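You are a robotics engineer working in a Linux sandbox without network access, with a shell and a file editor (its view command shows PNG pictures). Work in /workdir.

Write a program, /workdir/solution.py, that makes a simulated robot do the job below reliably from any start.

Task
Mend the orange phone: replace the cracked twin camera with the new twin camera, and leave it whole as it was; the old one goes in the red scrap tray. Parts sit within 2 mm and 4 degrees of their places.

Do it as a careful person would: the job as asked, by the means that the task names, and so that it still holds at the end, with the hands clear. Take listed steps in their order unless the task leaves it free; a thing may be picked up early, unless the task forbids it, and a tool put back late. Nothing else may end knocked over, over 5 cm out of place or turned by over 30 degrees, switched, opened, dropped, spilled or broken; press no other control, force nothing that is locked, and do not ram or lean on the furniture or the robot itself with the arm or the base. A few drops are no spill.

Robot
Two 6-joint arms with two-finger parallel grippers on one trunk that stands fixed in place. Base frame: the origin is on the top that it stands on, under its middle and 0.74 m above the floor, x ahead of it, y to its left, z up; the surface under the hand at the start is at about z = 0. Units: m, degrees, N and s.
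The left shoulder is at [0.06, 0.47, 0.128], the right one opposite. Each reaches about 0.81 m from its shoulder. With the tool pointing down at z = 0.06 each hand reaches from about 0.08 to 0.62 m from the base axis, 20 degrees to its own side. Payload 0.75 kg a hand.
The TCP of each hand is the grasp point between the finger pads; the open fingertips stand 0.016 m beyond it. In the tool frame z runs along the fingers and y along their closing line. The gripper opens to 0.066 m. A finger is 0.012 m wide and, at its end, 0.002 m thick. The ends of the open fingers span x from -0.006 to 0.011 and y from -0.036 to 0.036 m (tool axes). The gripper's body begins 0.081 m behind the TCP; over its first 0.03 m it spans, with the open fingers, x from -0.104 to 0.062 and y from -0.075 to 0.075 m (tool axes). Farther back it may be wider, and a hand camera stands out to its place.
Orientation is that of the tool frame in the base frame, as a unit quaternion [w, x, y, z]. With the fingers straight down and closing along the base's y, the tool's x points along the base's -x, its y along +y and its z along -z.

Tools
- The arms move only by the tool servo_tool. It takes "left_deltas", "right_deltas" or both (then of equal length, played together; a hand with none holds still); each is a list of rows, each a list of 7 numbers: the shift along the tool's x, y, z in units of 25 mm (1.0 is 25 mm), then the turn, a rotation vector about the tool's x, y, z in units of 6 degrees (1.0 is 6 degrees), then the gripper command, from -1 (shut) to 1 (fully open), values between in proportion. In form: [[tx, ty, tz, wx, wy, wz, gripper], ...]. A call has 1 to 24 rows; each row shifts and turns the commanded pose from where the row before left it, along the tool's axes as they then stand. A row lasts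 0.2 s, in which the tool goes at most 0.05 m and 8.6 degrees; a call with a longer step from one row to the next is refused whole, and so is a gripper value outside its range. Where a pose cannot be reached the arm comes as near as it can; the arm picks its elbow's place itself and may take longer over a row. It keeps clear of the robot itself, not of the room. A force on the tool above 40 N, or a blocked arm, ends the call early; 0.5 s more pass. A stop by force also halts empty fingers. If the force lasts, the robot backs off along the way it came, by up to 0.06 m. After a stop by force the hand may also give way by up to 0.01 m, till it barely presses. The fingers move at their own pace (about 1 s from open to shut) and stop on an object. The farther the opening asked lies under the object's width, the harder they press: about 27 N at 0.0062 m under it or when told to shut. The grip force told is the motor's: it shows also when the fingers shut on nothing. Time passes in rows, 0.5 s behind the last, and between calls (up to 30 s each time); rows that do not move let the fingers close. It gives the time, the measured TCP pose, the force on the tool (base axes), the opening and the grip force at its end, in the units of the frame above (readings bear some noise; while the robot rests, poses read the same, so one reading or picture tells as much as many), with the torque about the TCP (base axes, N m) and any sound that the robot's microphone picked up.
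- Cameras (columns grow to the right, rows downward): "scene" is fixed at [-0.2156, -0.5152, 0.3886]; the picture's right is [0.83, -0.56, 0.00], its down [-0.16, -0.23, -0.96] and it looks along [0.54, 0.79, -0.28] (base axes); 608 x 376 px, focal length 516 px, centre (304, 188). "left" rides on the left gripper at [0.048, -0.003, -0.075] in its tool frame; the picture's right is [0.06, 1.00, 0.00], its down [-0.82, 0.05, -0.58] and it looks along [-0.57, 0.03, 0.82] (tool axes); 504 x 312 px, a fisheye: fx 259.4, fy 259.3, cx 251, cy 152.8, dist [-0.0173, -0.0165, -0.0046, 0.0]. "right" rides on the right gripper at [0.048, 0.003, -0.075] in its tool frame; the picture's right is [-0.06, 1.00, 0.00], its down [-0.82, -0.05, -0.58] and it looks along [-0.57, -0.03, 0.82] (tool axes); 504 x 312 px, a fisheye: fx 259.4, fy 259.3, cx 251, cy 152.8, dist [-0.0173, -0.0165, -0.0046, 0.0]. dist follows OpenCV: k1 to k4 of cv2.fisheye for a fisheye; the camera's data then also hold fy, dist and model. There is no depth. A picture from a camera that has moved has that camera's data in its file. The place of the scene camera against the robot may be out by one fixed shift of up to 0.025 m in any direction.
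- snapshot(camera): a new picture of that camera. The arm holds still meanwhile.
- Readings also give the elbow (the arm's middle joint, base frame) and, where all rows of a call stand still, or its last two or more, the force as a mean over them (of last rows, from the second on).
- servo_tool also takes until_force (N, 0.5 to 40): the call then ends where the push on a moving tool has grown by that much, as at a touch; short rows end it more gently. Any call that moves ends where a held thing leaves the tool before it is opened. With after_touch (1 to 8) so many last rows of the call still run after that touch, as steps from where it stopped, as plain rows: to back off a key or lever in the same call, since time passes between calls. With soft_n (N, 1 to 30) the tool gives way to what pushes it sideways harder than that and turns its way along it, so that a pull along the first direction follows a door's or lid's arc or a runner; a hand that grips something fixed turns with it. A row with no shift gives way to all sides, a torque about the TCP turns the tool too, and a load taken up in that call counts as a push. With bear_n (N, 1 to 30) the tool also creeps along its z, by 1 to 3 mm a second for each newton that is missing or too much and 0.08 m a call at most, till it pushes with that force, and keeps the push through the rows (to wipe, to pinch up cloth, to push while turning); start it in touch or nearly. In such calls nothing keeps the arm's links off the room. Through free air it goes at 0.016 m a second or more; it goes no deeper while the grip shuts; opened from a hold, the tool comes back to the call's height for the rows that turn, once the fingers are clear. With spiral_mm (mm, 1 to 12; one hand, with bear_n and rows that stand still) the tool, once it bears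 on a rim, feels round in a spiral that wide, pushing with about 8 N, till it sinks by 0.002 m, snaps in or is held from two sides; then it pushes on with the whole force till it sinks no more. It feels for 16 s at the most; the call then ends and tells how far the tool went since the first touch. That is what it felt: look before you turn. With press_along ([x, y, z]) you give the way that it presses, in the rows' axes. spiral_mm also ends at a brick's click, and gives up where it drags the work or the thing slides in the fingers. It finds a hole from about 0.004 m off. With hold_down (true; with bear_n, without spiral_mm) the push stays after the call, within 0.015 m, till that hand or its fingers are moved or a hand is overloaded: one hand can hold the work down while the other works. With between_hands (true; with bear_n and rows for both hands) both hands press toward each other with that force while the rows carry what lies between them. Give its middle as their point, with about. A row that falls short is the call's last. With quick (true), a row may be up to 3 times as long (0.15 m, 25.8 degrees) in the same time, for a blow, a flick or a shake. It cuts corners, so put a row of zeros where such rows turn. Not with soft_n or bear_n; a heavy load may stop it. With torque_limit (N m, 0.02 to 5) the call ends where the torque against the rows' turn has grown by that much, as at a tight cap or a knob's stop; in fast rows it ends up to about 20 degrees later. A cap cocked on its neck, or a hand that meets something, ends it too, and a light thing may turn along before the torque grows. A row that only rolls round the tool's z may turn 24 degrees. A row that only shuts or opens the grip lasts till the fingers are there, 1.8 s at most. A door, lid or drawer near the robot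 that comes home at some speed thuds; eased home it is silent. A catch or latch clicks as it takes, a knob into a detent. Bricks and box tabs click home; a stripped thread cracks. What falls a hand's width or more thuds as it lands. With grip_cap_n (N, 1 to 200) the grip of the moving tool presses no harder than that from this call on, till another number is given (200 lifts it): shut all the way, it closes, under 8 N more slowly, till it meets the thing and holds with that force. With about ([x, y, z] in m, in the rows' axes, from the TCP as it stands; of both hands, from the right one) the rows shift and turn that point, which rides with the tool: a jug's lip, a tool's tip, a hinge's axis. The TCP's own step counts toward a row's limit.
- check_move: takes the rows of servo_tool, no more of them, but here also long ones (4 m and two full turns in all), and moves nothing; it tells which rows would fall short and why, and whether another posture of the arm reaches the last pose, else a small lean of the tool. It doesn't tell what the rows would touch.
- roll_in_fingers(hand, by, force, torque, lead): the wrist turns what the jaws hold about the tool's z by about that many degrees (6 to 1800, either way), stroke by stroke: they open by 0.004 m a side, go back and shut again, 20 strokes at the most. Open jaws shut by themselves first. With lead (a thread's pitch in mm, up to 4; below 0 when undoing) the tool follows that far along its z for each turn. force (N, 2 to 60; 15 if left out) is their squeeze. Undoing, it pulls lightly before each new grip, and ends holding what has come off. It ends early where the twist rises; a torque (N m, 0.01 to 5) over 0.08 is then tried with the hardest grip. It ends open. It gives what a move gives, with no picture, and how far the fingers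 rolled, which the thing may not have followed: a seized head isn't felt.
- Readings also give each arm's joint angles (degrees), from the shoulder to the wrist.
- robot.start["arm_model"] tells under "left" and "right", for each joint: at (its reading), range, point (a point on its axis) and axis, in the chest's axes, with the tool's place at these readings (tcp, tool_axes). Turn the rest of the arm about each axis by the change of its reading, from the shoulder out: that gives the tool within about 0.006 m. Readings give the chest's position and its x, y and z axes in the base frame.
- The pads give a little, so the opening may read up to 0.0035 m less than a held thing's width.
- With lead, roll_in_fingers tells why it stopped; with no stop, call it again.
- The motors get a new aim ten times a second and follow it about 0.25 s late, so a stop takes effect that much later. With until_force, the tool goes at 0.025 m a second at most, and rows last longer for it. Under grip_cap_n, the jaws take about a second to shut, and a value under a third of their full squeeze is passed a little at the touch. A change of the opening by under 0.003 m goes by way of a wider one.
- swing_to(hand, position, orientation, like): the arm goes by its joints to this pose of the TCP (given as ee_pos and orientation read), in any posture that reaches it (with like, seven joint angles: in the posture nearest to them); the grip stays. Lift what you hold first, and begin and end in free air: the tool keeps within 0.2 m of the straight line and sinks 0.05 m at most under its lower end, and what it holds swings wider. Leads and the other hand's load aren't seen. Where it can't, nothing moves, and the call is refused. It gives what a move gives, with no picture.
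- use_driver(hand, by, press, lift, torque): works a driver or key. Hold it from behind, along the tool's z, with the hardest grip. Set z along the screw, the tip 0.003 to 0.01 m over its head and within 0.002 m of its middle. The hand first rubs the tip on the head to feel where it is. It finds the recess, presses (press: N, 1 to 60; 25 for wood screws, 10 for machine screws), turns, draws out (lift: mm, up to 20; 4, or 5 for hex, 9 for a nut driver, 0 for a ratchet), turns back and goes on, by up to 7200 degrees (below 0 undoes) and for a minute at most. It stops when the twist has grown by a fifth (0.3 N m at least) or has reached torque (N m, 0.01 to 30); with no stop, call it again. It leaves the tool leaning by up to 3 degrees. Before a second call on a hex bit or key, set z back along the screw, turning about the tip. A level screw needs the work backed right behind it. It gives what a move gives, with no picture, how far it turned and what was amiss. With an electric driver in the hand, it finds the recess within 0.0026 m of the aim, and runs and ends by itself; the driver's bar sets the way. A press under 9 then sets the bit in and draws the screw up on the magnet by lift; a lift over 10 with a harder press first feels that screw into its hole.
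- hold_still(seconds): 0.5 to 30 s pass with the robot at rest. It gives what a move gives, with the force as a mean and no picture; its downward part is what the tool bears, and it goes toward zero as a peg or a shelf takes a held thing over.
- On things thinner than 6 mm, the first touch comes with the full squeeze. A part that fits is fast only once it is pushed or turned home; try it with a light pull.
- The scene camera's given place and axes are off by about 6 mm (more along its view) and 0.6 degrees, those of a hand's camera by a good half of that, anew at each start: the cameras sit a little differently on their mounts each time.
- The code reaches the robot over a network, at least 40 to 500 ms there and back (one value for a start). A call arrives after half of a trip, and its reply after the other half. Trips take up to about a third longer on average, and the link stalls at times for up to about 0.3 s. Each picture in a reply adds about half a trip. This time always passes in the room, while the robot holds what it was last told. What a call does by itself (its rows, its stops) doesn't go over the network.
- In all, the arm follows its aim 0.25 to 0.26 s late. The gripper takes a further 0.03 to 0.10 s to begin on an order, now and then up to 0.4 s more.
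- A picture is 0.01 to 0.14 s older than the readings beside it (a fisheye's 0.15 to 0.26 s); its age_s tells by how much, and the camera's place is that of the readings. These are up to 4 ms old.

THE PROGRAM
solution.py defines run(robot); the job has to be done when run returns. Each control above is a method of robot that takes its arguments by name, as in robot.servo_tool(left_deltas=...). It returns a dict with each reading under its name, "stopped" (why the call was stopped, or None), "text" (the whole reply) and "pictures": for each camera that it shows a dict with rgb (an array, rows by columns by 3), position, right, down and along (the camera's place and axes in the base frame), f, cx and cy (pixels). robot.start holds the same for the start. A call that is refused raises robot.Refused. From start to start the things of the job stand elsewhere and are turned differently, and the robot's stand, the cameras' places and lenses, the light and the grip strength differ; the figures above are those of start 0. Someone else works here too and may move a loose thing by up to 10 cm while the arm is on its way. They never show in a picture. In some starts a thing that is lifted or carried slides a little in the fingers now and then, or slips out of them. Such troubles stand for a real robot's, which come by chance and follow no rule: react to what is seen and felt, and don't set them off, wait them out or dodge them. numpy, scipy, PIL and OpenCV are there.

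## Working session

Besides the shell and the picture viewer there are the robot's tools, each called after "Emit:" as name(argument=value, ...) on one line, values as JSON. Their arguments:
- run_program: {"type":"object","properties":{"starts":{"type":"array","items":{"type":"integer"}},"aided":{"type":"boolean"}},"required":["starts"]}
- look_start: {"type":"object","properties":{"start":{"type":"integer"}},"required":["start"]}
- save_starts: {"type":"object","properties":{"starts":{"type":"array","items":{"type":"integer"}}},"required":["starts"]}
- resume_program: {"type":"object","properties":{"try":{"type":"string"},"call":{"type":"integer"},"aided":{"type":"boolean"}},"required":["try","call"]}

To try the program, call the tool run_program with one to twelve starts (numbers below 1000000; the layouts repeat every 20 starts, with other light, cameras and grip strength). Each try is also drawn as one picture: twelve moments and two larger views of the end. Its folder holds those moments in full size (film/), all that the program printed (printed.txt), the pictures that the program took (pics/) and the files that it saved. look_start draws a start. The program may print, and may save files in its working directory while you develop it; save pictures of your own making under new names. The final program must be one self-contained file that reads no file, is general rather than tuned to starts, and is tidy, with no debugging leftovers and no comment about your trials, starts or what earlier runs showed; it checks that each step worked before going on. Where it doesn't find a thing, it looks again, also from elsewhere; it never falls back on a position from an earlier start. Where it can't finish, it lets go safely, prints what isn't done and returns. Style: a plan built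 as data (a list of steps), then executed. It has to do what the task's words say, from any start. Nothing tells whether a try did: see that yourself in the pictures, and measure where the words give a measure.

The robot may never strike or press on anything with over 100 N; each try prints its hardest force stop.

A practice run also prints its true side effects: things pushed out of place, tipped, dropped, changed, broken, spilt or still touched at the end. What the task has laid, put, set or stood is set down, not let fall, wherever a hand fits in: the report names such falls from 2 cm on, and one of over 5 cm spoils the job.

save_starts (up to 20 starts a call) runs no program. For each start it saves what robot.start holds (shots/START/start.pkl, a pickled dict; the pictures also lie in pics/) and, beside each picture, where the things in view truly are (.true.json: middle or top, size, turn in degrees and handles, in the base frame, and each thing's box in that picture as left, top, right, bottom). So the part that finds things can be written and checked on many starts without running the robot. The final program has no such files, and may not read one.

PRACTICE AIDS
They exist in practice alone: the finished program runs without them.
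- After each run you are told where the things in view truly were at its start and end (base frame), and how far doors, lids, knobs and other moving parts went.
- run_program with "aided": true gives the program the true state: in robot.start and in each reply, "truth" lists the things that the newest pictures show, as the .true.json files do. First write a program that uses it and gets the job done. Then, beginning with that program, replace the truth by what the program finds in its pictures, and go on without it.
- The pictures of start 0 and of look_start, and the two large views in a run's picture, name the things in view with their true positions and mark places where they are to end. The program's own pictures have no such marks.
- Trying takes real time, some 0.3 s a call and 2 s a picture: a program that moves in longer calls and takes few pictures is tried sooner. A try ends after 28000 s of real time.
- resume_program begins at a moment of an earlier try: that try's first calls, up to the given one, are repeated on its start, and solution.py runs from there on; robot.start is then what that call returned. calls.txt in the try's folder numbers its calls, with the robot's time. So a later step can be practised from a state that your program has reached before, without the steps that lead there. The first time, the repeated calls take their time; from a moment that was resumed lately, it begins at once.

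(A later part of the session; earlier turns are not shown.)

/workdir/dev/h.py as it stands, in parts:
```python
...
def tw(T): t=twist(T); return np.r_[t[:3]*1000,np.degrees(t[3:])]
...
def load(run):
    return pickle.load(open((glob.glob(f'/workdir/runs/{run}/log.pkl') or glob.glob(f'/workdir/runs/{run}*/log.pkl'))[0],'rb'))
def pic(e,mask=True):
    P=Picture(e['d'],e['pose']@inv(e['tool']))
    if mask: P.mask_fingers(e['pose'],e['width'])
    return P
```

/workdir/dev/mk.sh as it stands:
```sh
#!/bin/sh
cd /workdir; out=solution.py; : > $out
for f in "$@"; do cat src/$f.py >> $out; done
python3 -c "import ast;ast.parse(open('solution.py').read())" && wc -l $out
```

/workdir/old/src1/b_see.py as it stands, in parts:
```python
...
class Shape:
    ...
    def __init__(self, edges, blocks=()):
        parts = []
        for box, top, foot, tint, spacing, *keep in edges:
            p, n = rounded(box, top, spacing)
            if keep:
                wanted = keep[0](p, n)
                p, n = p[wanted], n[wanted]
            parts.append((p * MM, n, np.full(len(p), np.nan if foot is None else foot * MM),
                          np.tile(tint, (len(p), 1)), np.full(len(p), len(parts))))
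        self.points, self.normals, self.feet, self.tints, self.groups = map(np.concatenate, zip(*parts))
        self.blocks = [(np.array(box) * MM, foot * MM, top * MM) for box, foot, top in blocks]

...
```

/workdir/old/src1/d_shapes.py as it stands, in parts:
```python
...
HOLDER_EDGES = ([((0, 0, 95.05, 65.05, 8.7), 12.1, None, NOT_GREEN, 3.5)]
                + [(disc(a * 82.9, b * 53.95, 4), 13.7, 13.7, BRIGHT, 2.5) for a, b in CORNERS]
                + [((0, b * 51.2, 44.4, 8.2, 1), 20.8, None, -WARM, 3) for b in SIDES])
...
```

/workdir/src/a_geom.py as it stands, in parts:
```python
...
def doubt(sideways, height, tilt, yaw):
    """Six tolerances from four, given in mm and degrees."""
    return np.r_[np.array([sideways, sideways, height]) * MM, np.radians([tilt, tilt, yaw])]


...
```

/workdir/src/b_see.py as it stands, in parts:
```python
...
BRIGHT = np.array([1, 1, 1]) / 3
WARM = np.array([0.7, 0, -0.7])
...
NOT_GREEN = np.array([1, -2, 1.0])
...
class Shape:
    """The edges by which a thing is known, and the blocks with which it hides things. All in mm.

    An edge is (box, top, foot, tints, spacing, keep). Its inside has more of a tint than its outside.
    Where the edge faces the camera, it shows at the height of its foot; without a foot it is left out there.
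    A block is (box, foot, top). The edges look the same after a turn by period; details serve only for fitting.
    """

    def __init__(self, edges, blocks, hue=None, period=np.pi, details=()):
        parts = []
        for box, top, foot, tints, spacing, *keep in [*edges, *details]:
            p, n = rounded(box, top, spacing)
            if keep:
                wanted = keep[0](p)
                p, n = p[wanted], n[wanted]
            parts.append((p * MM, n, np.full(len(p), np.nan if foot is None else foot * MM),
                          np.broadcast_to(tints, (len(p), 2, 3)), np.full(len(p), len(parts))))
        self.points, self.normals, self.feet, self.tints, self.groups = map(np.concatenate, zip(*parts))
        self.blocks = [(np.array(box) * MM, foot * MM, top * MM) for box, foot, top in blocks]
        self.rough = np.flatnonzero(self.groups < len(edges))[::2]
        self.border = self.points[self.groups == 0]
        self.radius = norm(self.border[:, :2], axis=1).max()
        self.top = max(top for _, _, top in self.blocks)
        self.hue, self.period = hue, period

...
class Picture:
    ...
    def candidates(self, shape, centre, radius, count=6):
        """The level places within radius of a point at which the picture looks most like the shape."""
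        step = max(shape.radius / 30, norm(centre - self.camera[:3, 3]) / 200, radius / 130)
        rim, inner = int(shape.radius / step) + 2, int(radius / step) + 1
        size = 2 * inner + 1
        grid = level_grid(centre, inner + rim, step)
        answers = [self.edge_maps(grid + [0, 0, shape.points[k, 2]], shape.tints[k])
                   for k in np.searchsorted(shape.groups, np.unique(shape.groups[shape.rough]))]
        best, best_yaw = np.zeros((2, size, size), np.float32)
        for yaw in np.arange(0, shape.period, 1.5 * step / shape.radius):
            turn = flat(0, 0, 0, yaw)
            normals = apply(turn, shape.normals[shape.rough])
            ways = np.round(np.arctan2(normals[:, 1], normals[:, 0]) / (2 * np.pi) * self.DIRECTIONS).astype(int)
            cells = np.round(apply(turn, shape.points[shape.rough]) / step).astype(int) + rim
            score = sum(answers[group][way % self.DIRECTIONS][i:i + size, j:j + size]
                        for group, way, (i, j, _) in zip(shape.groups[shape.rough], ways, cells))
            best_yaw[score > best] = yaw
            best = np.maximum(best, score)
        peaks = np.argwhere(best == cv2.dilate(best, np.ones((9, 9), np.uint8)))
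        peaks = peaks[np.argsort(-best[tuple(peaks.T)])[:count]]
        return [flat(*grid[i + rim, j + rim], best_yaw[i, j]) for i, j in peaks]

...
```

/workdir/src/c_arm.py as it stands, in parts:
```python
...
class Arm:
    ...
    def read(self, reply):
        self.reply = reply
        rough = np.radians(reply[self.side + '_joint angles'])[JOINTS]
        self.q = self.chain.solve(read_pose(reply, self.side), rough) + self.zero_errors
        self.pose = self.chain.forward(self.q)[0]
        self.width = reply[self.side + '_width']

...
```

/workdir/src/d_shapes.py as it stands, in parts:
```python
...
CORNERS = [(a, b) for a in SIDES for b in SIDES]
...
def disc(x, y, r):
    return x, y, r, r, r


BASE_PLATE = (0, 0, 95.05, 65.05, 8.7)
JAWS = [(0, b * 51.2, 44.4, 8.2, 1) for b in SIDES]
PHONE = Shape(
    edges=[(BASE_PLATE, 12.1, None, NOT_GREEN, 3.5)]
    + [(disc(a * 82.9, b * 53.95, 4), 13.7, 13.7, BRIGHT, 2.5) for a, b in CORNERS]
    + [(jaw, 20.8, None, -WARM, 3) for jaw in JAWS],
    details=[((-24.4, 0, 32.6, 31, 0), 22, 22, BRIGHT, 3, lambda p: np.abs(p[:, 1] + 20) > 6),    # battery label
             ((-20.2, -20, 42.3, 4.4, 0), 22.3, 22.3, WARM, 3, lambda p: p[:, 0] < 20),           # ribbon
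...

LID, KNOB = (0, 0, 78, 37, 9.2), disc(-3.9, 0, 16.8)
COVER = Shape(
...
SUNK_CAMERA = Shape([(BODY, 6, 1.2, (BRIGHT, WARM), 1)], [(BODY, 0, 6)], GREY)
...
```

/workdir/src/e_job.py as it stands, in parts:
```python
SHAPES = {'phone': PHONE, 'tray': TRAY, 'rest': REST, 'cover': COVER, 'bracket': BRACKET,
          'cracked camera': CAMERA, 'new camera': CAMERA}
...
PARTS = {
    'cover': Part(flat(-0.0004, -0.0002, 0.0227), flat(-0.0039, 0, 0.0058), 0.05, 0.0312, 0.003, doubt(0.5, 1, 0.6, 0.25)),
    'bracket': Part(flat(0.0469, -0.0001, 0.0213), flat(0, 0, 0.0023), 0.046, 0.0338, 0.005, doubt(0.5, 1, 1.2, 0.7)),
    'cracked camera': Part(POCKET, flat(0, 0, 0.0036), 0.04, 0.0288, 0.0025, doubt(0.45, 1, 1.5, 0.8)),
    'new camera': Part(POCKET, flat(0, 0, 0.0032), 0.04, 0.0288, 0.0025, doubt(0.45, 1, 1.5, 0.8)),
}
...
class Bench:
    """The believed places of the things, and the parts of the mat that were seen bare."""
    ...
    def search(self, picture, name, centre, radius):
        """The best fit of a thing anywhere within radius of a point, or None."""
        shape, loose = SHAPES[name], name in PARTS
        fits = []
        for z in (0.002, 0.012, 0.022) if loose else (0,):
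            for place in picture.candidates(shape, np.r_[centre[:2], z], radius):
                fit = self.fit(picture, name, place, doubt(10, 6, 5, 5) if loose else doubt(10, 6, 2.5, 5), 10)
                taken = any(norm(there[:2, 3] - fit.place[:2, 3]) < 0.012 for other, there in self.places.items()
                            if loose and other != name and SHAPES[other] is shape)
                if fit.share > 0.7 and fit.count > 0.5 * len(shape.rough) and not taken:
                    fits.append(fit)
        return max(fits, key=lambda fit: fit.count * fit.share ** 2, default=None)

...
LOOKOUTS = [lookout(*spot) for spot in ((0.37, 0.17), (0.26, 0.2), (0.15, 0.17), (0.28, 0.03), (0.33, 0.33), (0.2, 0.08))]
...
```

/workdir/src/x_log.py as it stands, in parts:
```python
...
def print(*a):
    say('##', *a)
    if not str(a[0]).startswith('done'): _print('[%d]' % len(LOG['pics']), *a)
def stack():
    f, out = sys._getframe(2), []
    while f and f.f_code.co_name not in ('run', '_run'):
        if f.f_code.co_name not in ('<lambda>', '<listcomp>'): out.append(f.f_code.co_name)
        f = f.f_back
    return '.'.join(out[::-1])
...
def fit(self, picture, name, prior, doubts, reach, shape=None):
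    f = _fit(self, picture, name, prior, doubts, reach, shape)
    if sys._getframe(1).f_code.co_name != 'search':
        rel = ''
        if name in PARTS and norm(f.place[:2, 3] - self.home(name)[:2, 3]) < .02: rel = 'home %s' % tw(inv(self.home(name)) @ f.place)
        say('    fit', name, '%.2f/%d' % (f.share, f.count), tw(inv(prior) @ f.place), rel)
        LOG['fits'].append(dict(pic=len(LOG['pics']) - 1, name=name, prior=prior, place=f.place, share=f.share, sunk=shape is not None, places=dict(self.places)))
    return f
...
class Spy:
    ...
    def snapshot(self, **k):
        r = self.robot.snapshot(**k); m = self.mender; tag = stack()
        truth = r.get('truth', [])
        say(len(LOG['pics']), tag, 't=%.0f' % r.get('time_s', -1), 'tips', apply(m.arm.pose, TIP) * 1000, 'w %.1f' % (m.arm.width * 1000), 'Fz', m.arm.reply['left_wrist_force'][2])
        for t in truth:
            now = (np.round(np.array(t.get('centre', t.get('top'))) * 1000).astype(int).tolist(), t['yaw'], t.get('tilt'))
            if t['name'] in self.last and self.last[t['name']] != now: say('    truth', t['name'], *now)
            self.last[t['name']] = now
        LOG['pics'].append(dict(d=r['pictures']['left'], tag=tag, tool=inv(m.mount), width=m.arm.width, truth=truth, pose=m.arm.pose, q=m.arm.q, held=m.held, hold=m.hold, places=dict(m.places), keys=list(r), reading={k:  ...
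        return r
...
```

Emit:
run_program(starts=[0], aided=true)

```text
start 0: the program ran to its end; ended at 140 s after 75 calls; force stops 0; side effects: none; picture: runs/010_start0/film.png
truly, at the start (base frame, m): new twin camera middle [0.19, 0.245, 0.019], turned -65.0 degrees; orange phone cover middle [0.35, 0.1, 0.031], turned -90.0 degrees; cracked twin camera middle [0.397, 0.1, 0.022], turned -90.0 degrees; scrap top [0.31, -0.055, 0.004], turned -90.0 degrees; red scrap tray middle [0.31, -0.055, 0.011], turned -90.0 degrees; camera leaflet middle [0.576, 0.083, 0.133], turned -89.0 degrees; camera rest middle [0.19, 0.245, 0.008], turned -65.0 degrees; front shell middle [0.395, -0.288, 0.019], turned -90.0 degrees; rubber keypad middle [0.27, -0.288, 0.017], turned -90.0 degrees; front parts board middle [0.35, -0.335, 0.008], turned -90.0 degrees; logic board middle [0.395, -0.382, 0.017], turned -90.0 degrees; small display middle [0.27, -0.382, 0.017], turned -90.0 degrees
truly, at the end (base frame, m): new twin camera middle [0.19, 0.245, 0.019], turned -65.0 degrees; orange phone cover middle [0.35, 0.1, 0.031], turned -90.0 degrees; cracked twin camera middle [0.397, 0.1, 0.022], turned -90.0 degrees; scrap top [0.31, -0.055, 0.004], turned -90.0 degrees; camera rest middle [0.19, 0.245, 0.008], turned -65.0 degrees; red scrap tray middle [0.31, -0.055, 0.011], turned -90.0 degrees; camera leaflet middle [0.576, 0.083, 0.133], turned -89.0 degrees; rubber keypad middle [0.27, -0.288, 0.017], turned -90.0 degrees; phone parts board middle [0.24, -1.215, 0.008], turned -90.0 degrees
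[6] find the things: cannot find the phone
[12] find the things: cannot find the phone
[18] find the things: cannot find the phone
[24] find the things: cannot find the phone
[30] find the things: cannot find the phone
[30] NOT DONE: find the things; take the cover off; take the bracket off; put the cracked camera in the scrap tray; put the new camera in; put the bracket back; put the cover back; clear the hand away
pics 30 calls 40 time 139.5
```

```bash
cd /workdir; wc -l src/*.py; head -20 runs/010_start0/trace.txt; cat > dev/s5.py <<'E'
from h import *
L=load('010'); B=Bench(); print(L['pics'][0]['keys'])
for i in range(3):
    P=pic(L['pics'][i]); v=LOOKOUTS[i]
    for c in P.candidates(PHONE,np.r_[v[:2,3],0],.25)[:2]:
        f=B.fit(P,'phone',c,doubt(10,6,2.5,5),10); print(i,tw(f.place),f.share,f.count,len(PHONE.rough))
E
python3 dev/s5.py
```

```text
   86 src/a_geom.py
  255 src/b_see.py
  169 src/c_arm.py
   43 src/d_shapes.py
  456 src/e_job.py
   58 src/x_exp1.py
   20 src/x_exp2.py
   50 src/x_exp3.py
   84 src/x_log.py
 1221 total
0 survey.look.look t=-1 tips [371.41 171.08 200.91] w 65.8 Fz -10.0
    search phone None
1 survey.look.look t=-1 tips [260.06 199.97 199.78] w 65.8 Fz 5.7
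    search phone None
2 survey.look.look t=-1 tips [148.76 171.54 199.18] w 65.8 Fz 4.5
    search phone None
3 survey.look.look t=-1 tips [277.38  29.25 199.82] w 65.8 Fz -11.1
    search phone None
4 survey.look.look t=-1 tips [331.48 328.21 200.22] w 65.8 Fz 2.4
    search phone None
5 survey.look.look t=-1 tips [200.78  80.86 199.32] w 65.8 Fz -8.7
    search phone None
## find the things: cannot find the phone
6 survey.look.look t=-1 tips [370.01 169.8  201.11] w 65.8 Fz -10.0
    search phone None
7 survey.look.look t=-1 tips [259.9  199.94 199.77] w 65.8 Fz 5.4
    search phone None
8 survey.look.look t=-1 tips [149.83 171.42 199.89] w 65.8 Fz 4.5
    search phone None
9 survey.look.look t=-1 tips [279.18  29.84 199.52] w 65.8 Fz -11.7
['stopped', 'text', 'taken', 'truth', 'pictures']
0 [348.53 100.15  -0.97  -0.81  -0.29 177.9 ] 0.4316353887399464 161 185
0 [250.71 -61.88  -9.31   2.48   1.19  -3.07] 0.22429906542056074 48 185
1 [347.09  95.54  -1.07  -0.89   0.69 177.85] 0.49145299145299143 115 185
1 [344.5   60.95  -0.13  -1.47   2.3  176.26] 0.2152777777777778 31 185
2 [350.56  90.38  -3.46  -0.81   0.26 177.68] 0.43005181347150256 166 185
2 [342.34  -9.25   0.98  -0.58  -0.71 177.96] 0.4 40 185
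```

```bash
cd /workdir; python3 - <<'E'
s=open('src/b_see.py').read()
s=s.replace("The edges look the same after a turn by period; details serve only for fitting.","The edges look the same after a turn by period.")
s=s.replace("period=np.pi, details=()):","period=np.pi):").replace("in [*edges, *details]:","in edges:")
s=s.replace("        self.rough = np.flatnonzero(self.groups < len(edges))[::2]\n","")
s=s.replace("np.searchsorted(shape.groups, np.unique(shape.groups[shape.rough]))]","np.unique(shape.groups, return_index=True)[1]]")
s=s.replace("[shape.rough]","[::2]")
open('src/b_see.py','w').write(s)
s=open('src/d_shapes.py').read()
a=s.index("PHONE = Shape("); b=s.index("LID, KNOB")
s=s[:a]+'''HOLDER_EDGES = ([(BASE_PLATE, 12.1, None, NOT_GREEN, 3.5)] + [(jaw, 20.8, None, -WARM, 3) for jaw in JAWS]
                + [(disc(a * 82.9, b * 53.95, 4), 13.7, 13.7, BRIGHT, 2.5) for a, b in CORNERS])
HOLDER_BLOCKS = ([(BASE_PLATE, 0, 12), ((0, 0, 81, 40, 11), 12, 20.5), ((0, 78, 10, 17, 1), 5, 25)]
                 + [(jaw, 12, 20.8) for jaw in JAWS])
INNER_EDGES = ([((-24.4, 0, 32.6, 31, 0), 22, 22, BRIGHT, 3, lambda p: np.abs(p[:, 1] + 20) > 6),    # battery label
                ((-20.2, -20, 42.3, 4.4, 0), 22.3, 22.3, WARM, 3, lambda p: p[:, 0] < 20),           # ribbon
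                ((47, 0, 10.1, 17.15, 0), 20.3, 20.3, WARM, 2)]                                      # camera pocket
               + [(disc(47 + a * 20, b * 27, 1.8), 20.7, 20.7, WARM, 1.4) for a, b in CORNERS])
HOLDER = Shape(HOLDER_EDGES, HOLDER_BLOCKS)
PHONE = Shape(HOLDER_EDGES + INNER_EDGES, HOLDER_BLOCKS)

'''+s[b:]
open('src/d_shapes.py','w').write(s)
s=open('src/e_job.py').read()
s=s.replace("shape, loose = SHAPES[name], name in PARTS\n","shape, loose = HOLDER if name == 'phone' else SHAPES[name], name in PARTS\n")
s=s.replace("else doubt(10, 6, 2.5, 5), 10)","else doubt(10, 6, 2.5, 5), 10, shape)")
s=s.replace("0.5 * len(shape.rough)","0.25 * len(shape.points)")
open('src/e_job.py','w').write(s)
s=open('src/x_log.py').read()
s=s.replace("'t=%.0f' % r.get('time_s', -1)","'t=%.0f' % m.arm.reply['time_s']").replace("('<lambda>', '<listcomp>')","('<lambda>', '<listcomp>', 'look')").replace("sunk=shape is not None","sunk=shape is SUNK_CAMERA")
open('src/x_log.py','w').write(s)
E
dev/mk.sh a_geom b_see c_arm d_shapes e_job x_log
```

```text
1092 solution.py
```

Emit:
run_program(starts=[0], aided=true)

```text
start 0: the program ran to its end; ended at 229 s after 159 calls; force stops 0; side effects: none; picture: runs/011_start0/film.png
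truly, at the start (base frame, m): new twin camera middle [0.19, 0.245, 0.019], turned -65.0 degrees; orange phone cover middle [0.35, 0.1, 0.031], turned -90.0 degrees; cracked twin camera middle [0.397, 0.1, 0.022], turned -90.0 degrees; scrap top [0.31, -0.055, 0.004], turned -90.0 degrees; red scrap tray middle [0.31, -0.055, 0.011], turned -90.0 degrees; camera leaflet middle [0.576, 0.083, 0.133], turned -89.0 degrees; camera rest middle [0.19, 0.245, 0.008], turned -65.0 degrees; front shell middle [0.395, -0.288, 0.019], turned -90.0 degrees; rubber keypad middle [0.27, -0.288, 0.017], turned -90.0 degrees; front parts board middle [0.35, -0.335, 0.008], turned -90.0 degrees; logic board middle [0.395, -0.382, 0.017], turned -90.0 degrees; small display middle [0.27, -0.382, 0.017], turned -90.0 degrees
truly, at the end (base frame, m): new twin camera middle [0.397, 0.1, 0.022], turned -90.0 degrees; camera bracket middle [0.397, 0.1, 0.024], turned -90.0 degrees; orange phone cover middle [0.35, 0.1, 0.031], turned -90.0 degrees; cracked twin camera middle [0.303, -0.04, 0.008], turned -90.0 degrees; scrap top [0.31, -0.057, 0.004], turned -90.0 degrees; camera rest middle [0.19, 0.245, 0.008], turned -65.0 degrees; small display middle [0.27, -0.382, 0.017], turned -90.0 degrees; rubber keypad middle [0.27, -0.288, 0.017], turned -90.0 degrees; front parts board middle [0.35, -0.335, 0.008], turned -90.0 degrees; logic board middle [0.395, -0.382, 0.017], turned -90.0 degrees; front shell middle [0.395, -0.288, 0.019], turned -90.0 degrees; red scrap tray middle [0.31, -0.057, 0.011], turned -90.0 degrees; camera leaflet middle [0.576, 0.083, 0.133], turned -89.0 degrees; slim battery middle [0.27, -0.647, 0.018], turned -90.0 degrees; keypad phone leaflet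 middle [0.609, -0.52, 0.133], turned -90.0 degrees; rear parts board middle [0.35, -0.705, 0.008], turned -90.0 degrees
pics 50 calls 108 time 229.1
```

```bash
cd /workdir; cut -c1-170 runs/011_start0/trace.txt
```

```text
0 survey t=6 tips [372.31 171.78 201.11] w 65.8 Fz -10.1
    search phone ('0.94/153', array([347.82, 100.05,  -0.49,  -0.56,  -0.53, 177.83]))
1 survey t=9 tips [259.53 199.41 199.99] w 65.8 Fz 5.5
    search phone ('0.89/102', array([347.16,  95.19,  -1.09,  -0.3 ,   0.81, 177.69]))
2 survey t=12 tips [148.89 170.88 199.06] w 65.8 Fz 5.5
    search phone ('0.81/138', array([363.51,  82.74, -17.04,  -1.56,  -0.43, 177.83]))
3 survey.calibrate t=16 tips [317.03  50.47 119.09] w 65.8 Fz -5.8
    search phone ('0.98/257', array([352.91,  98.69,  -1.47,  -0.2 ,  -0.05, 177.69]))
4 survey.calibrate t=19 tips [358.6  139.1   70.37] w 65.8 Fz -0.3
    search phone ('0.96/152', array([349.67, 100.9 ,  -0.95,   0.14,   0.18, 177.67]))
    search tray ('1.00/63', array([ 315.28,  -62.45,    0.83,   -0.33,    0.45, -179.12]))
    search tray None
    search tray None
    search tray ('1.00/66', array([ 312.34,  -59.99,    0.  ,   -0.28,    0.12, -178.79]))
    search tray None
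    search rest None
    search rest ('1.00/120', array([190.14, 237.68,   1.79,  -0.4 ,   0.4 ,  26.37]))
    search rest ('1.00/94', array([187.77, 239.8 ,   1.28,  -0.61,   1.08,  26.44]))
    search rest ('0.97/71', array([185.02, 238.88,   0.06,  -0.49,   0.56,  26.39]))
    search rest None
## done: find the things
5 lay_aside.choose_spot t=25 tips [354.14 249.97 109.05] w 65.8 Fz -2.1
6 lay_aside.pick.approach t=28 tips [350.48  95.41  58.65] w 49.8 Fz 0.4
    fit phone 0.98/126 [-1.65 -0.16  0.12 -0.65  0.3   0.18] 
    fit cover 1.00/164 [-0.18  0.12  0.15 -0.14 -0.2  -0.04] home [-0.18  0.12  0.15 -0.14 -0.2  -0.04]
  settle True 0
7 lay_aside.pick.measure t=30 tips [347.34  94.72  45.09] w 49.8 Fz 5.6
    fit phone 0.82/101 [-0.09  0.14  0.28 -0.51  0.19 -0.02] 
    fit cover 1.00/163 [ 0.12  0.19 -0.   -0.25 -0.1  -0.  ] home [ 0.12  0.19 -0.   -0.25 -0.1  -0.  ]
  settle True 4
8 lay_aside.pick.measure t=38 tips [347.19  94.2   28.67] w 49.8 Fz -0.8
    fit phone 0.96/68 [ 0.08  0.36  0.32 -0.48  0.21  0.05] 
    fit cover 1.00/159 [ 0.19  0.16 -0.07 -0.15 -0.1  -0.02] home [ 0.19  0.16 -0.07 -0.15 -0.1  -0.02]
  !! lay_aside.pick.grip.rest {'heard': 'pop'} heard: pop
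9 lay_aside.pick t=41 tips [348.23  93.46  35.61] w 31.0 Fz -4.3
    truth orange phone cover [351, 99, 39] -90.0 1
    fit cover 0.98/122 [-0.04 -0.39  0.51 -0.16  0.11  0.23] home [ 0.95 -1.54  7.32 -1.02 -0.41  0.2 ]
10 lay_aside.approach t=56 tips [348.39 251.77  52.45] w 50.0 Fz -9.7
    truth orange phone cover [349, 257, 9] -90.0 0
    fit cover 1.00/177 [ 0.18 -0.91 -0.3  -0.99 -0.45 -0.25] 
## done: take the cover off
11 lay_aside.choose_spot t=60 tips [204.86  65.55 107.87] w 50.0 Fz -4.5
12 lay_aside.pick.approach t=63 tips [398.52  96.05  52.95] w 45.9 Fz 0.1
    fit phone 0.96/129 [ 0.09 -1.59  0.58 -0.62  0.08 -0.13] 
    fit bracket 0.99/134 [-0.08 -0.01  0.2   0.12 -0.15  0.08] home [-0.08 -0.01  0.2   0.12 -0.15  0.08]
  settle True 0
13 lay_aside.pick.measure t=65 tips [399.54  95.02  32.99] w 45.9 Fz 6.7
    fit phone 0.99/116 [ 0.22  0.42  0.46 -0.5   0.1   0.06] 
    fit bracket 1.00/122 [ 0.02  0.08 -0.07  0.17 -0.37  0.17] home [ 0.02  0.08 -0.07  0.17 -0.37  0.17]
  settle True 3
14 lay_aside.pick.measure t=71 tips [398.9   94.98  23.84] w 46.1 Fz -1.3
    fit phone 0.98/101 [-0.21  0.01  0.26 -0.32  0.15  0.09] 
    fit bracket 1.00/118 [ 0.02  0.08 -0.09  0.31 -0.41  0.25] home [ 0.02  0.08 -0.09  0.31 -0.41  0.25]
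  !! lay_aside.pick.dip {'heard': 'pop'} heard: pop
15 lay_aside.pick t=75 tips [399.94  94.04  30.38] w 34.0 Fz -5.5
    truth camera bracket [398, 99, 30] -90.0 1
    fit bracket 1.00/115 [-0.09 -0.06  0.12 -0.32  0.28 -0.22] home [ 0.61 -0.96  6.46 -0.48 -0.56 -0.09]
16 lay_aside.approach t=90 tips [206.71  94.45  50.64] w 45.3 Fz -9.1
    truth camera bracket [206, 95, 3] -90.0 0
    fit bracket 0.99/140 [-0.12 -3.52 -0.15 -1.05  0.19 -0.38] 
## done: take the bracket off
17 scrap.pick.approach t=93 tips [398.19  92.88  52.36] w 39.8 Fz -2.7
    fit phone 0.98/176 [-0.04 -0.32  0.42 -0.56  0.   -0.17] 
    fit cracked camera 0.72/63 [-0.31 -0.31  0.06  0.01 -0.   -0.17] home [-0.31 -0.31  0.06  0.01 -0.   -0.17]
  settle True 1
18 scrap.pick.measure t=96 tips [398.7   94.37  28.4 ] w 39.8 Fz -1.3
    fit phone 0.93/137 [ 0.08  0.25  0.13 -0.35  0.15  0.15] 
    fit cracked camera 0.68/60 [-0.31 -0.25  0.07  0.01  0.    0.26] home [-0.31 -0.25  0.07  0.01  0.    0.26]
  settle True 2
19 scrap.pick.measure t=101 tips [398.68  94.61  21.88] w 39.8 Fz -0.8
    fit phone 0.86/134 [-0.22 -0.01  0.38 -0.43  0.13  0.08] 
    fit cracked camera 0.68/60 [-0.35 -0.26  0.09  0.    0.    0.25] home [-0.35 -0.26  0.09  0.    0.    0.25]
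20 scrap.pick t=104 tips [400.45  93.26  26.91] w 29.1 Fz -4.4
    truth cracked twin camera [398, 98, 27] -90.0 1
    fit cracked camera 0.64/37 [ 0.79 -0.   -0.    0.01  0.   -0.03] home [ 1.97 -1.85  5.12 -0.67 -0.54  0.23]
21 scrap.approach t=109 tips [305.72 -42.96  38.23] w 29.1 Fz -2.9
    truth cracked twin camera [306, -39, 39] -90.0 1
    fit cracked camera 1.00/58 [-0.07 -0.   -0.02  0.    0.05 -0.  ] 
    fit tray 1.00/53 [-2.23  0.68 -1.03 -0.44  0.28  0.1 ] 
22 scrap.measure t=119 tips [303.62 -42.86  54.42] w 39.9 Fz -9.1
    truth cracked twin camera [303, -40, 8] -90.0 0
    truth scrap [310, -57, 4] -90.0 None
    truth red scrap tray [310, -57, 11] -90.0 0
    fit cracked camera 0.72/63 [-1.13 -2.11  0.18  0.04 -0.34 -0.  ] 
## done: put the cracked camera in the scrap tray
23 seat.pick.approach t=123 tips [190.19 238.23  51.99] w 39.9 Fz -0.4
    fit rest 1.00/94 [ 2.17  0.93  1.08 -0.24  0.47  0.38] 
    fit new camera 1.00/88 [ 0.15  0.15 -0.02  0.02  0.04  0.05] home [ 0.15  0.15 -0.02  0.02  0.04  0.05]
  settle True 0
24 seat.pick.measure t=125 tips [192.65 239.95  27.99] w 39.9 Fz 7.6
    fit rest 1.00/89 [ 0.43 -0.04  0.95 -0.23  0.44  0.01] 
    fit new camera 1.00/88 [ 0.2   0.11 -0.03  0.01 -0.    0.1 ] home [ 0.2   0.11 -0.03  0.01 -0.    0.1 ]
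  settle True 0
25 seat.pick.measure t=127 tips [192.36 240.34  18.99] w 39.9 Fz 6.9
    fit rest 0.98/85 [ 0.31  0.08  0.78 -0.29  0.36  0.15] 
    fit new camera 1.00/88 [ 0.16  0.11  0.09  0.03 -0.02  0.21] home [ 0.16  0.11  0.09  0.03 -0.02  0.21]
26 seat.pick t=131 tips [193.4  238.98  24.06] w 28.7 Fz -6.4
    truth new twin camera [191, 244, 24] -65.0 1
    fit new camera 1.00/57 [ 0.16  0.    0.01  0.03 -0.01 -0.06] home [ 0.59 -1.43  5.27 -0.91 -0.25  0.24]
27 seat.approach t=137 tips [396.79  93.86  39.97] w 28.7 Fz -2.1
    truth new twin camera [395, 99, 41] -90.0 0
    fit new camera 0.86/49 [-0.08 -0.    0.    0.   -0.01 -0.01] home [-1.96 -1.22 18.67 -0.26  0.39  0.27]
    fit phone 0.99/164 [ 0.09 -0.1   0.51 -0.44  0.08 -0.1 ] 
28 seat.measure t=139 tips [398.49  95.03  28.48] w 28.7 Fz 4.7
    truth new twin camera [396, 100, 29] -90.0 1
    fit new camera 0.75/43 [ 0.02  0.   -0.01  0.01  0.01 -0.02] home [-0.24  0.19  7.01  0.32  0.19 -0.1 ]
    fit phone 0.98/135 [ 0.01  0.37  0.44 -0.24  0.14  0.02] 
  settle True 3
29 seat.measure t=143 tips [398.8   94.95  25.86] w 28.7 Fz -3.1
    truth new twin camera [396, 100, 26] -90.0 1
    fit new camera 0.60/34 [ 0.02  0.01 -0.   -0.    0.   -0.  ] home [ 0.05 -0.18  4.51  0.24  0.13 -0.  ]
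    fit phone 0.93/129 [ 0.28 -0.38  0.5  -0.35  0.11  0.03] 
30 seat.measure t=146 tips [398.75  95.31  22.04] w 28.7 Fz 5.1
    truth new twin camera [396, 100, 23] -90.0 1
    fit new camera 0.56/32 [ 0.05  0.01 -0.   -0.   -0.   -0.01] home [-0.22  0.55  0.62  0.58  0.37 -0.03]
    fit phone 0.96/131 [-0.21  0.25  0.26 -0.38  0.12 -0.02] 
31 seat.measure t=149 tips [400.95  94.48  35.49] w 39.8 Fz -9.7
    truth new twin camera [397, 100, 22] -90.0 0
    fit phone 0.99/154 [-0.03 -0.11  0.35 -0.41 -0.01 -0.11] 
    fit new camera 0.81/71 [-0.33  0.16  0.07  0.01 -0.01  0.13] home [-0.33  0.16  0.07  0.01 -0.01  0.13]
## done: put the new camera in
32 seat.pick.approach t=154 tips [207.45  89.77  53.42] w 46.2 Fz -1.6
    fit bracket 0.99/145 [-0.07 -0.21 -0.04 -0.01 -0.02  0.07] 
  settle True 0
33 seat.pick.measure t=158 tips [207.05  90.09  10.42] w 46.2 Fz 6.4
    fit bracket 0.98/118 [ 0.75  0.5  -0.19  0.09 -0.23  0.14] 
  settle True 2
34 seat.pick.measure t=162 tips [207.62  89.71   2.06] w 46.0 Fz 0.1
    truth camera bracket [206, 94, 3] -90.0 0
    fit bracket 0.99/117 [-0.15 -0.91  0.11  0.35  0.   -0.42] 
35 seat.pick t=166 tips [209.64  87.53  11.53] w 34.0 Fz -4.2
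    truth camera bracket [208, 93, 12] -89.0 1
    fit bracket 1.00/114 [ 0.26  0.5   0.31 -0.17 -0.35  0.76] 
36 seat.approach t=172 tips [398.39  93.81  37.58] w 34.0 Fz -1.0
    truth camera bracket [396, 99, 38] -90.0 1
    fit bracket 0.82/94 [-0.15 -0.    0.16 -0.18  0.29 -0.01] home [-1.06 -1.06 14.43 -0.39  0.57 -0.19]
    fit phone 0.99/124 [-0.05 -0.13  0.44 -0.48  0.12  0.04] 
37 seat.measure t=174 tips [400.14  93.17  33.22] w 34.0 Fz 5.2
    truth camera bracket [398, 98, 34] -90.0 0
    fit bracket 1.00/114 [ 0.07  0.03 -0.15  0.23  0.01 -0.  ] home [ 0.74 -1.62  9.93  0.11 -0.12 -0.11]
    fit phone 0.98/112 [ 0.04  0.04  0.71 -0.62  0.18  0.07] 
  settle True 5
38 seat.measure t=180 tips [400.12  93.99  31.09] w 34.0 Fz -2.5
    truth camera bracket [398, 99, 32] -90.0 0
    fit bracket 0.98/112 [-0.   -0.02  0.23 -0.18 -0.43 -0.  ] home [ 0.67 -0.96  7.81  0.18 -0.85 -0.06]
    fit phone 0.97/110 [-0.06  0.03  0.67 -0.7   0.17 -0.14] 
  !! seat.dip {'heard': 'snap'} heard: snap
39 seat.measure t=183 tips [399.45  94.93  23.26] w 34.0 Fz 2.9
    truth camera bracket [397, 100, 24] -90.0 1
    fit bracket 0.99/112 [ 0.11 -0.   -0.16  0.15  0.    0.09] home [ 0.21  0.16 -0.13  1.02 -0.18  0.29]
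    fit phone 0.99/98 [ 0.39  0.07  0.44 -0.36  0.06  0.17] 
40 seat.measure t=187 tips [399.38  96.34  37.79] w 45.9 Fz -8.6
    truth camera bracket [397, 100, 24] -90.0 0
    fit phone 0.99/127 [-0.25 -0.06  0.44 -0.4   0.07 -0.15] 
    fit bracket 0.99/122 [ 0.02  0.06 -0.07  0.17 -0.32  0.17] home [ 0.02  0.06 -0.07  0.17 -0.32  0.17]
## done: put the bracket back
41 seat.pick.approach t=191 tips [349.9  248.98  53.63] w 49.8 Fz -1.1
    fit cover 0.99/178 [-0.19 -0.05  0.    0.06  0.09  0.07] 
  settle True 0
42 seat.pick.measure t=194 tips [349.07 250.33  24.05] w 49.8 Fz 7.2
    fit cover 1.00/164 [ 0.38  0.68 -0.04 -0.02 -0.07  0.07] 
  settle True 6
43 seat.pick.measure t=204 tips [349.93 251.58   7.14] w 49.8 Fz -0.7
    fit cover 1.00/159 [ 0.47  0.18 -0.06  0.13 -0.03 -0.05] 
44 seat.pick t=208 tips [351.64 250.23  14.61] w 31.1 Fz -6.6
    truth orange phone cover [352, 255, 17] -90.0 1
    fit cover 1.00/125 [-0.1  -0.01  0.76 -0.26  0.04  0.1 ] 
45 seat.approach t=213 tips [348.46  95.23  40.01] w 31.1 Fz -1.1
    truth orange phone cover [351, 100, 43] -90.0 1
    fit cover 0.98/123 [-0.26 -0.1   0.42  0.06  0.15  0.1 ] home [ 0.7   1.72 11.79  0.4  -0.28  0.34]
    fit phone 1.00/75 [ 0.21  1.49  0.42 -0.4   0.1   0.21] 
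46 seat.measure t=215 tips [347.46  94.65  34.32] w 31.1 Fz 5.8
    truth orange phone cover [350, 100, 37] -90.0 0
    fit cover 1.00/124 [ 0.11  0.12 -0.16 -0.01 -0.04 -0.11] home [-0.43 -0.16  5.92  0.17 -0.23  0.14]
    fit phone 1.00/62 [ 0.07 -0.33  0.42 -0.92  0.11  0.  ] 
  settle True 3
47 seat.measure t=219 tips [348.63  94.03  33.81] w 31.1 Fz -0.6
    truth orange phone cover [351, 99, 37] -90.0 1
    fit cover 1.00/125 [ 0.   -0.02 -0.   -0.02 -0.03  0.02] home [ 0.67 -0.77  5.42  0.55 -0.5   0.05]
    fit phone 1.00/61 [-0.08  0.09  0.36 -0.87  0.15  0.01] 
  !! seat.dip {'heard': 'snap'} heard: snap
48 seat.measure t=222 tips [347.88  94.8   28.07] w 31.1 Fz 5.3
    truth orange phone cover [350, 100, 31] -90.0 0
    fit cover 1.00/125 [ 0.04 -0.27  0.2  -1.01 -0.07 -0.06] home [ 0.   -0.16 -0.09  0.19 -0.07 -0.01]
    fit phone 0.97/61 [-0.01 -0.1   0.41 -0.94  0.12 -0.1 ] 
49 seat.measure t=226 tips [348.2   96.2   52.05] w 49.9 Fz -7.5
    fit phone 0.86/108 [-0.21 -0.23  0.18 -0.54  0.3  -0.04] 
    fit cover 1.00/163 [-0.03  0.18  0.11 -0.29 -0.12  0.06] home [-0.03  0.18  0.11 -0.29 -0.12  0.06]
## done: put the cover back
## done: clear the hand away
zero errors [ 0.    0.22 -0.66  0.94 -0.39  3.62]
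```

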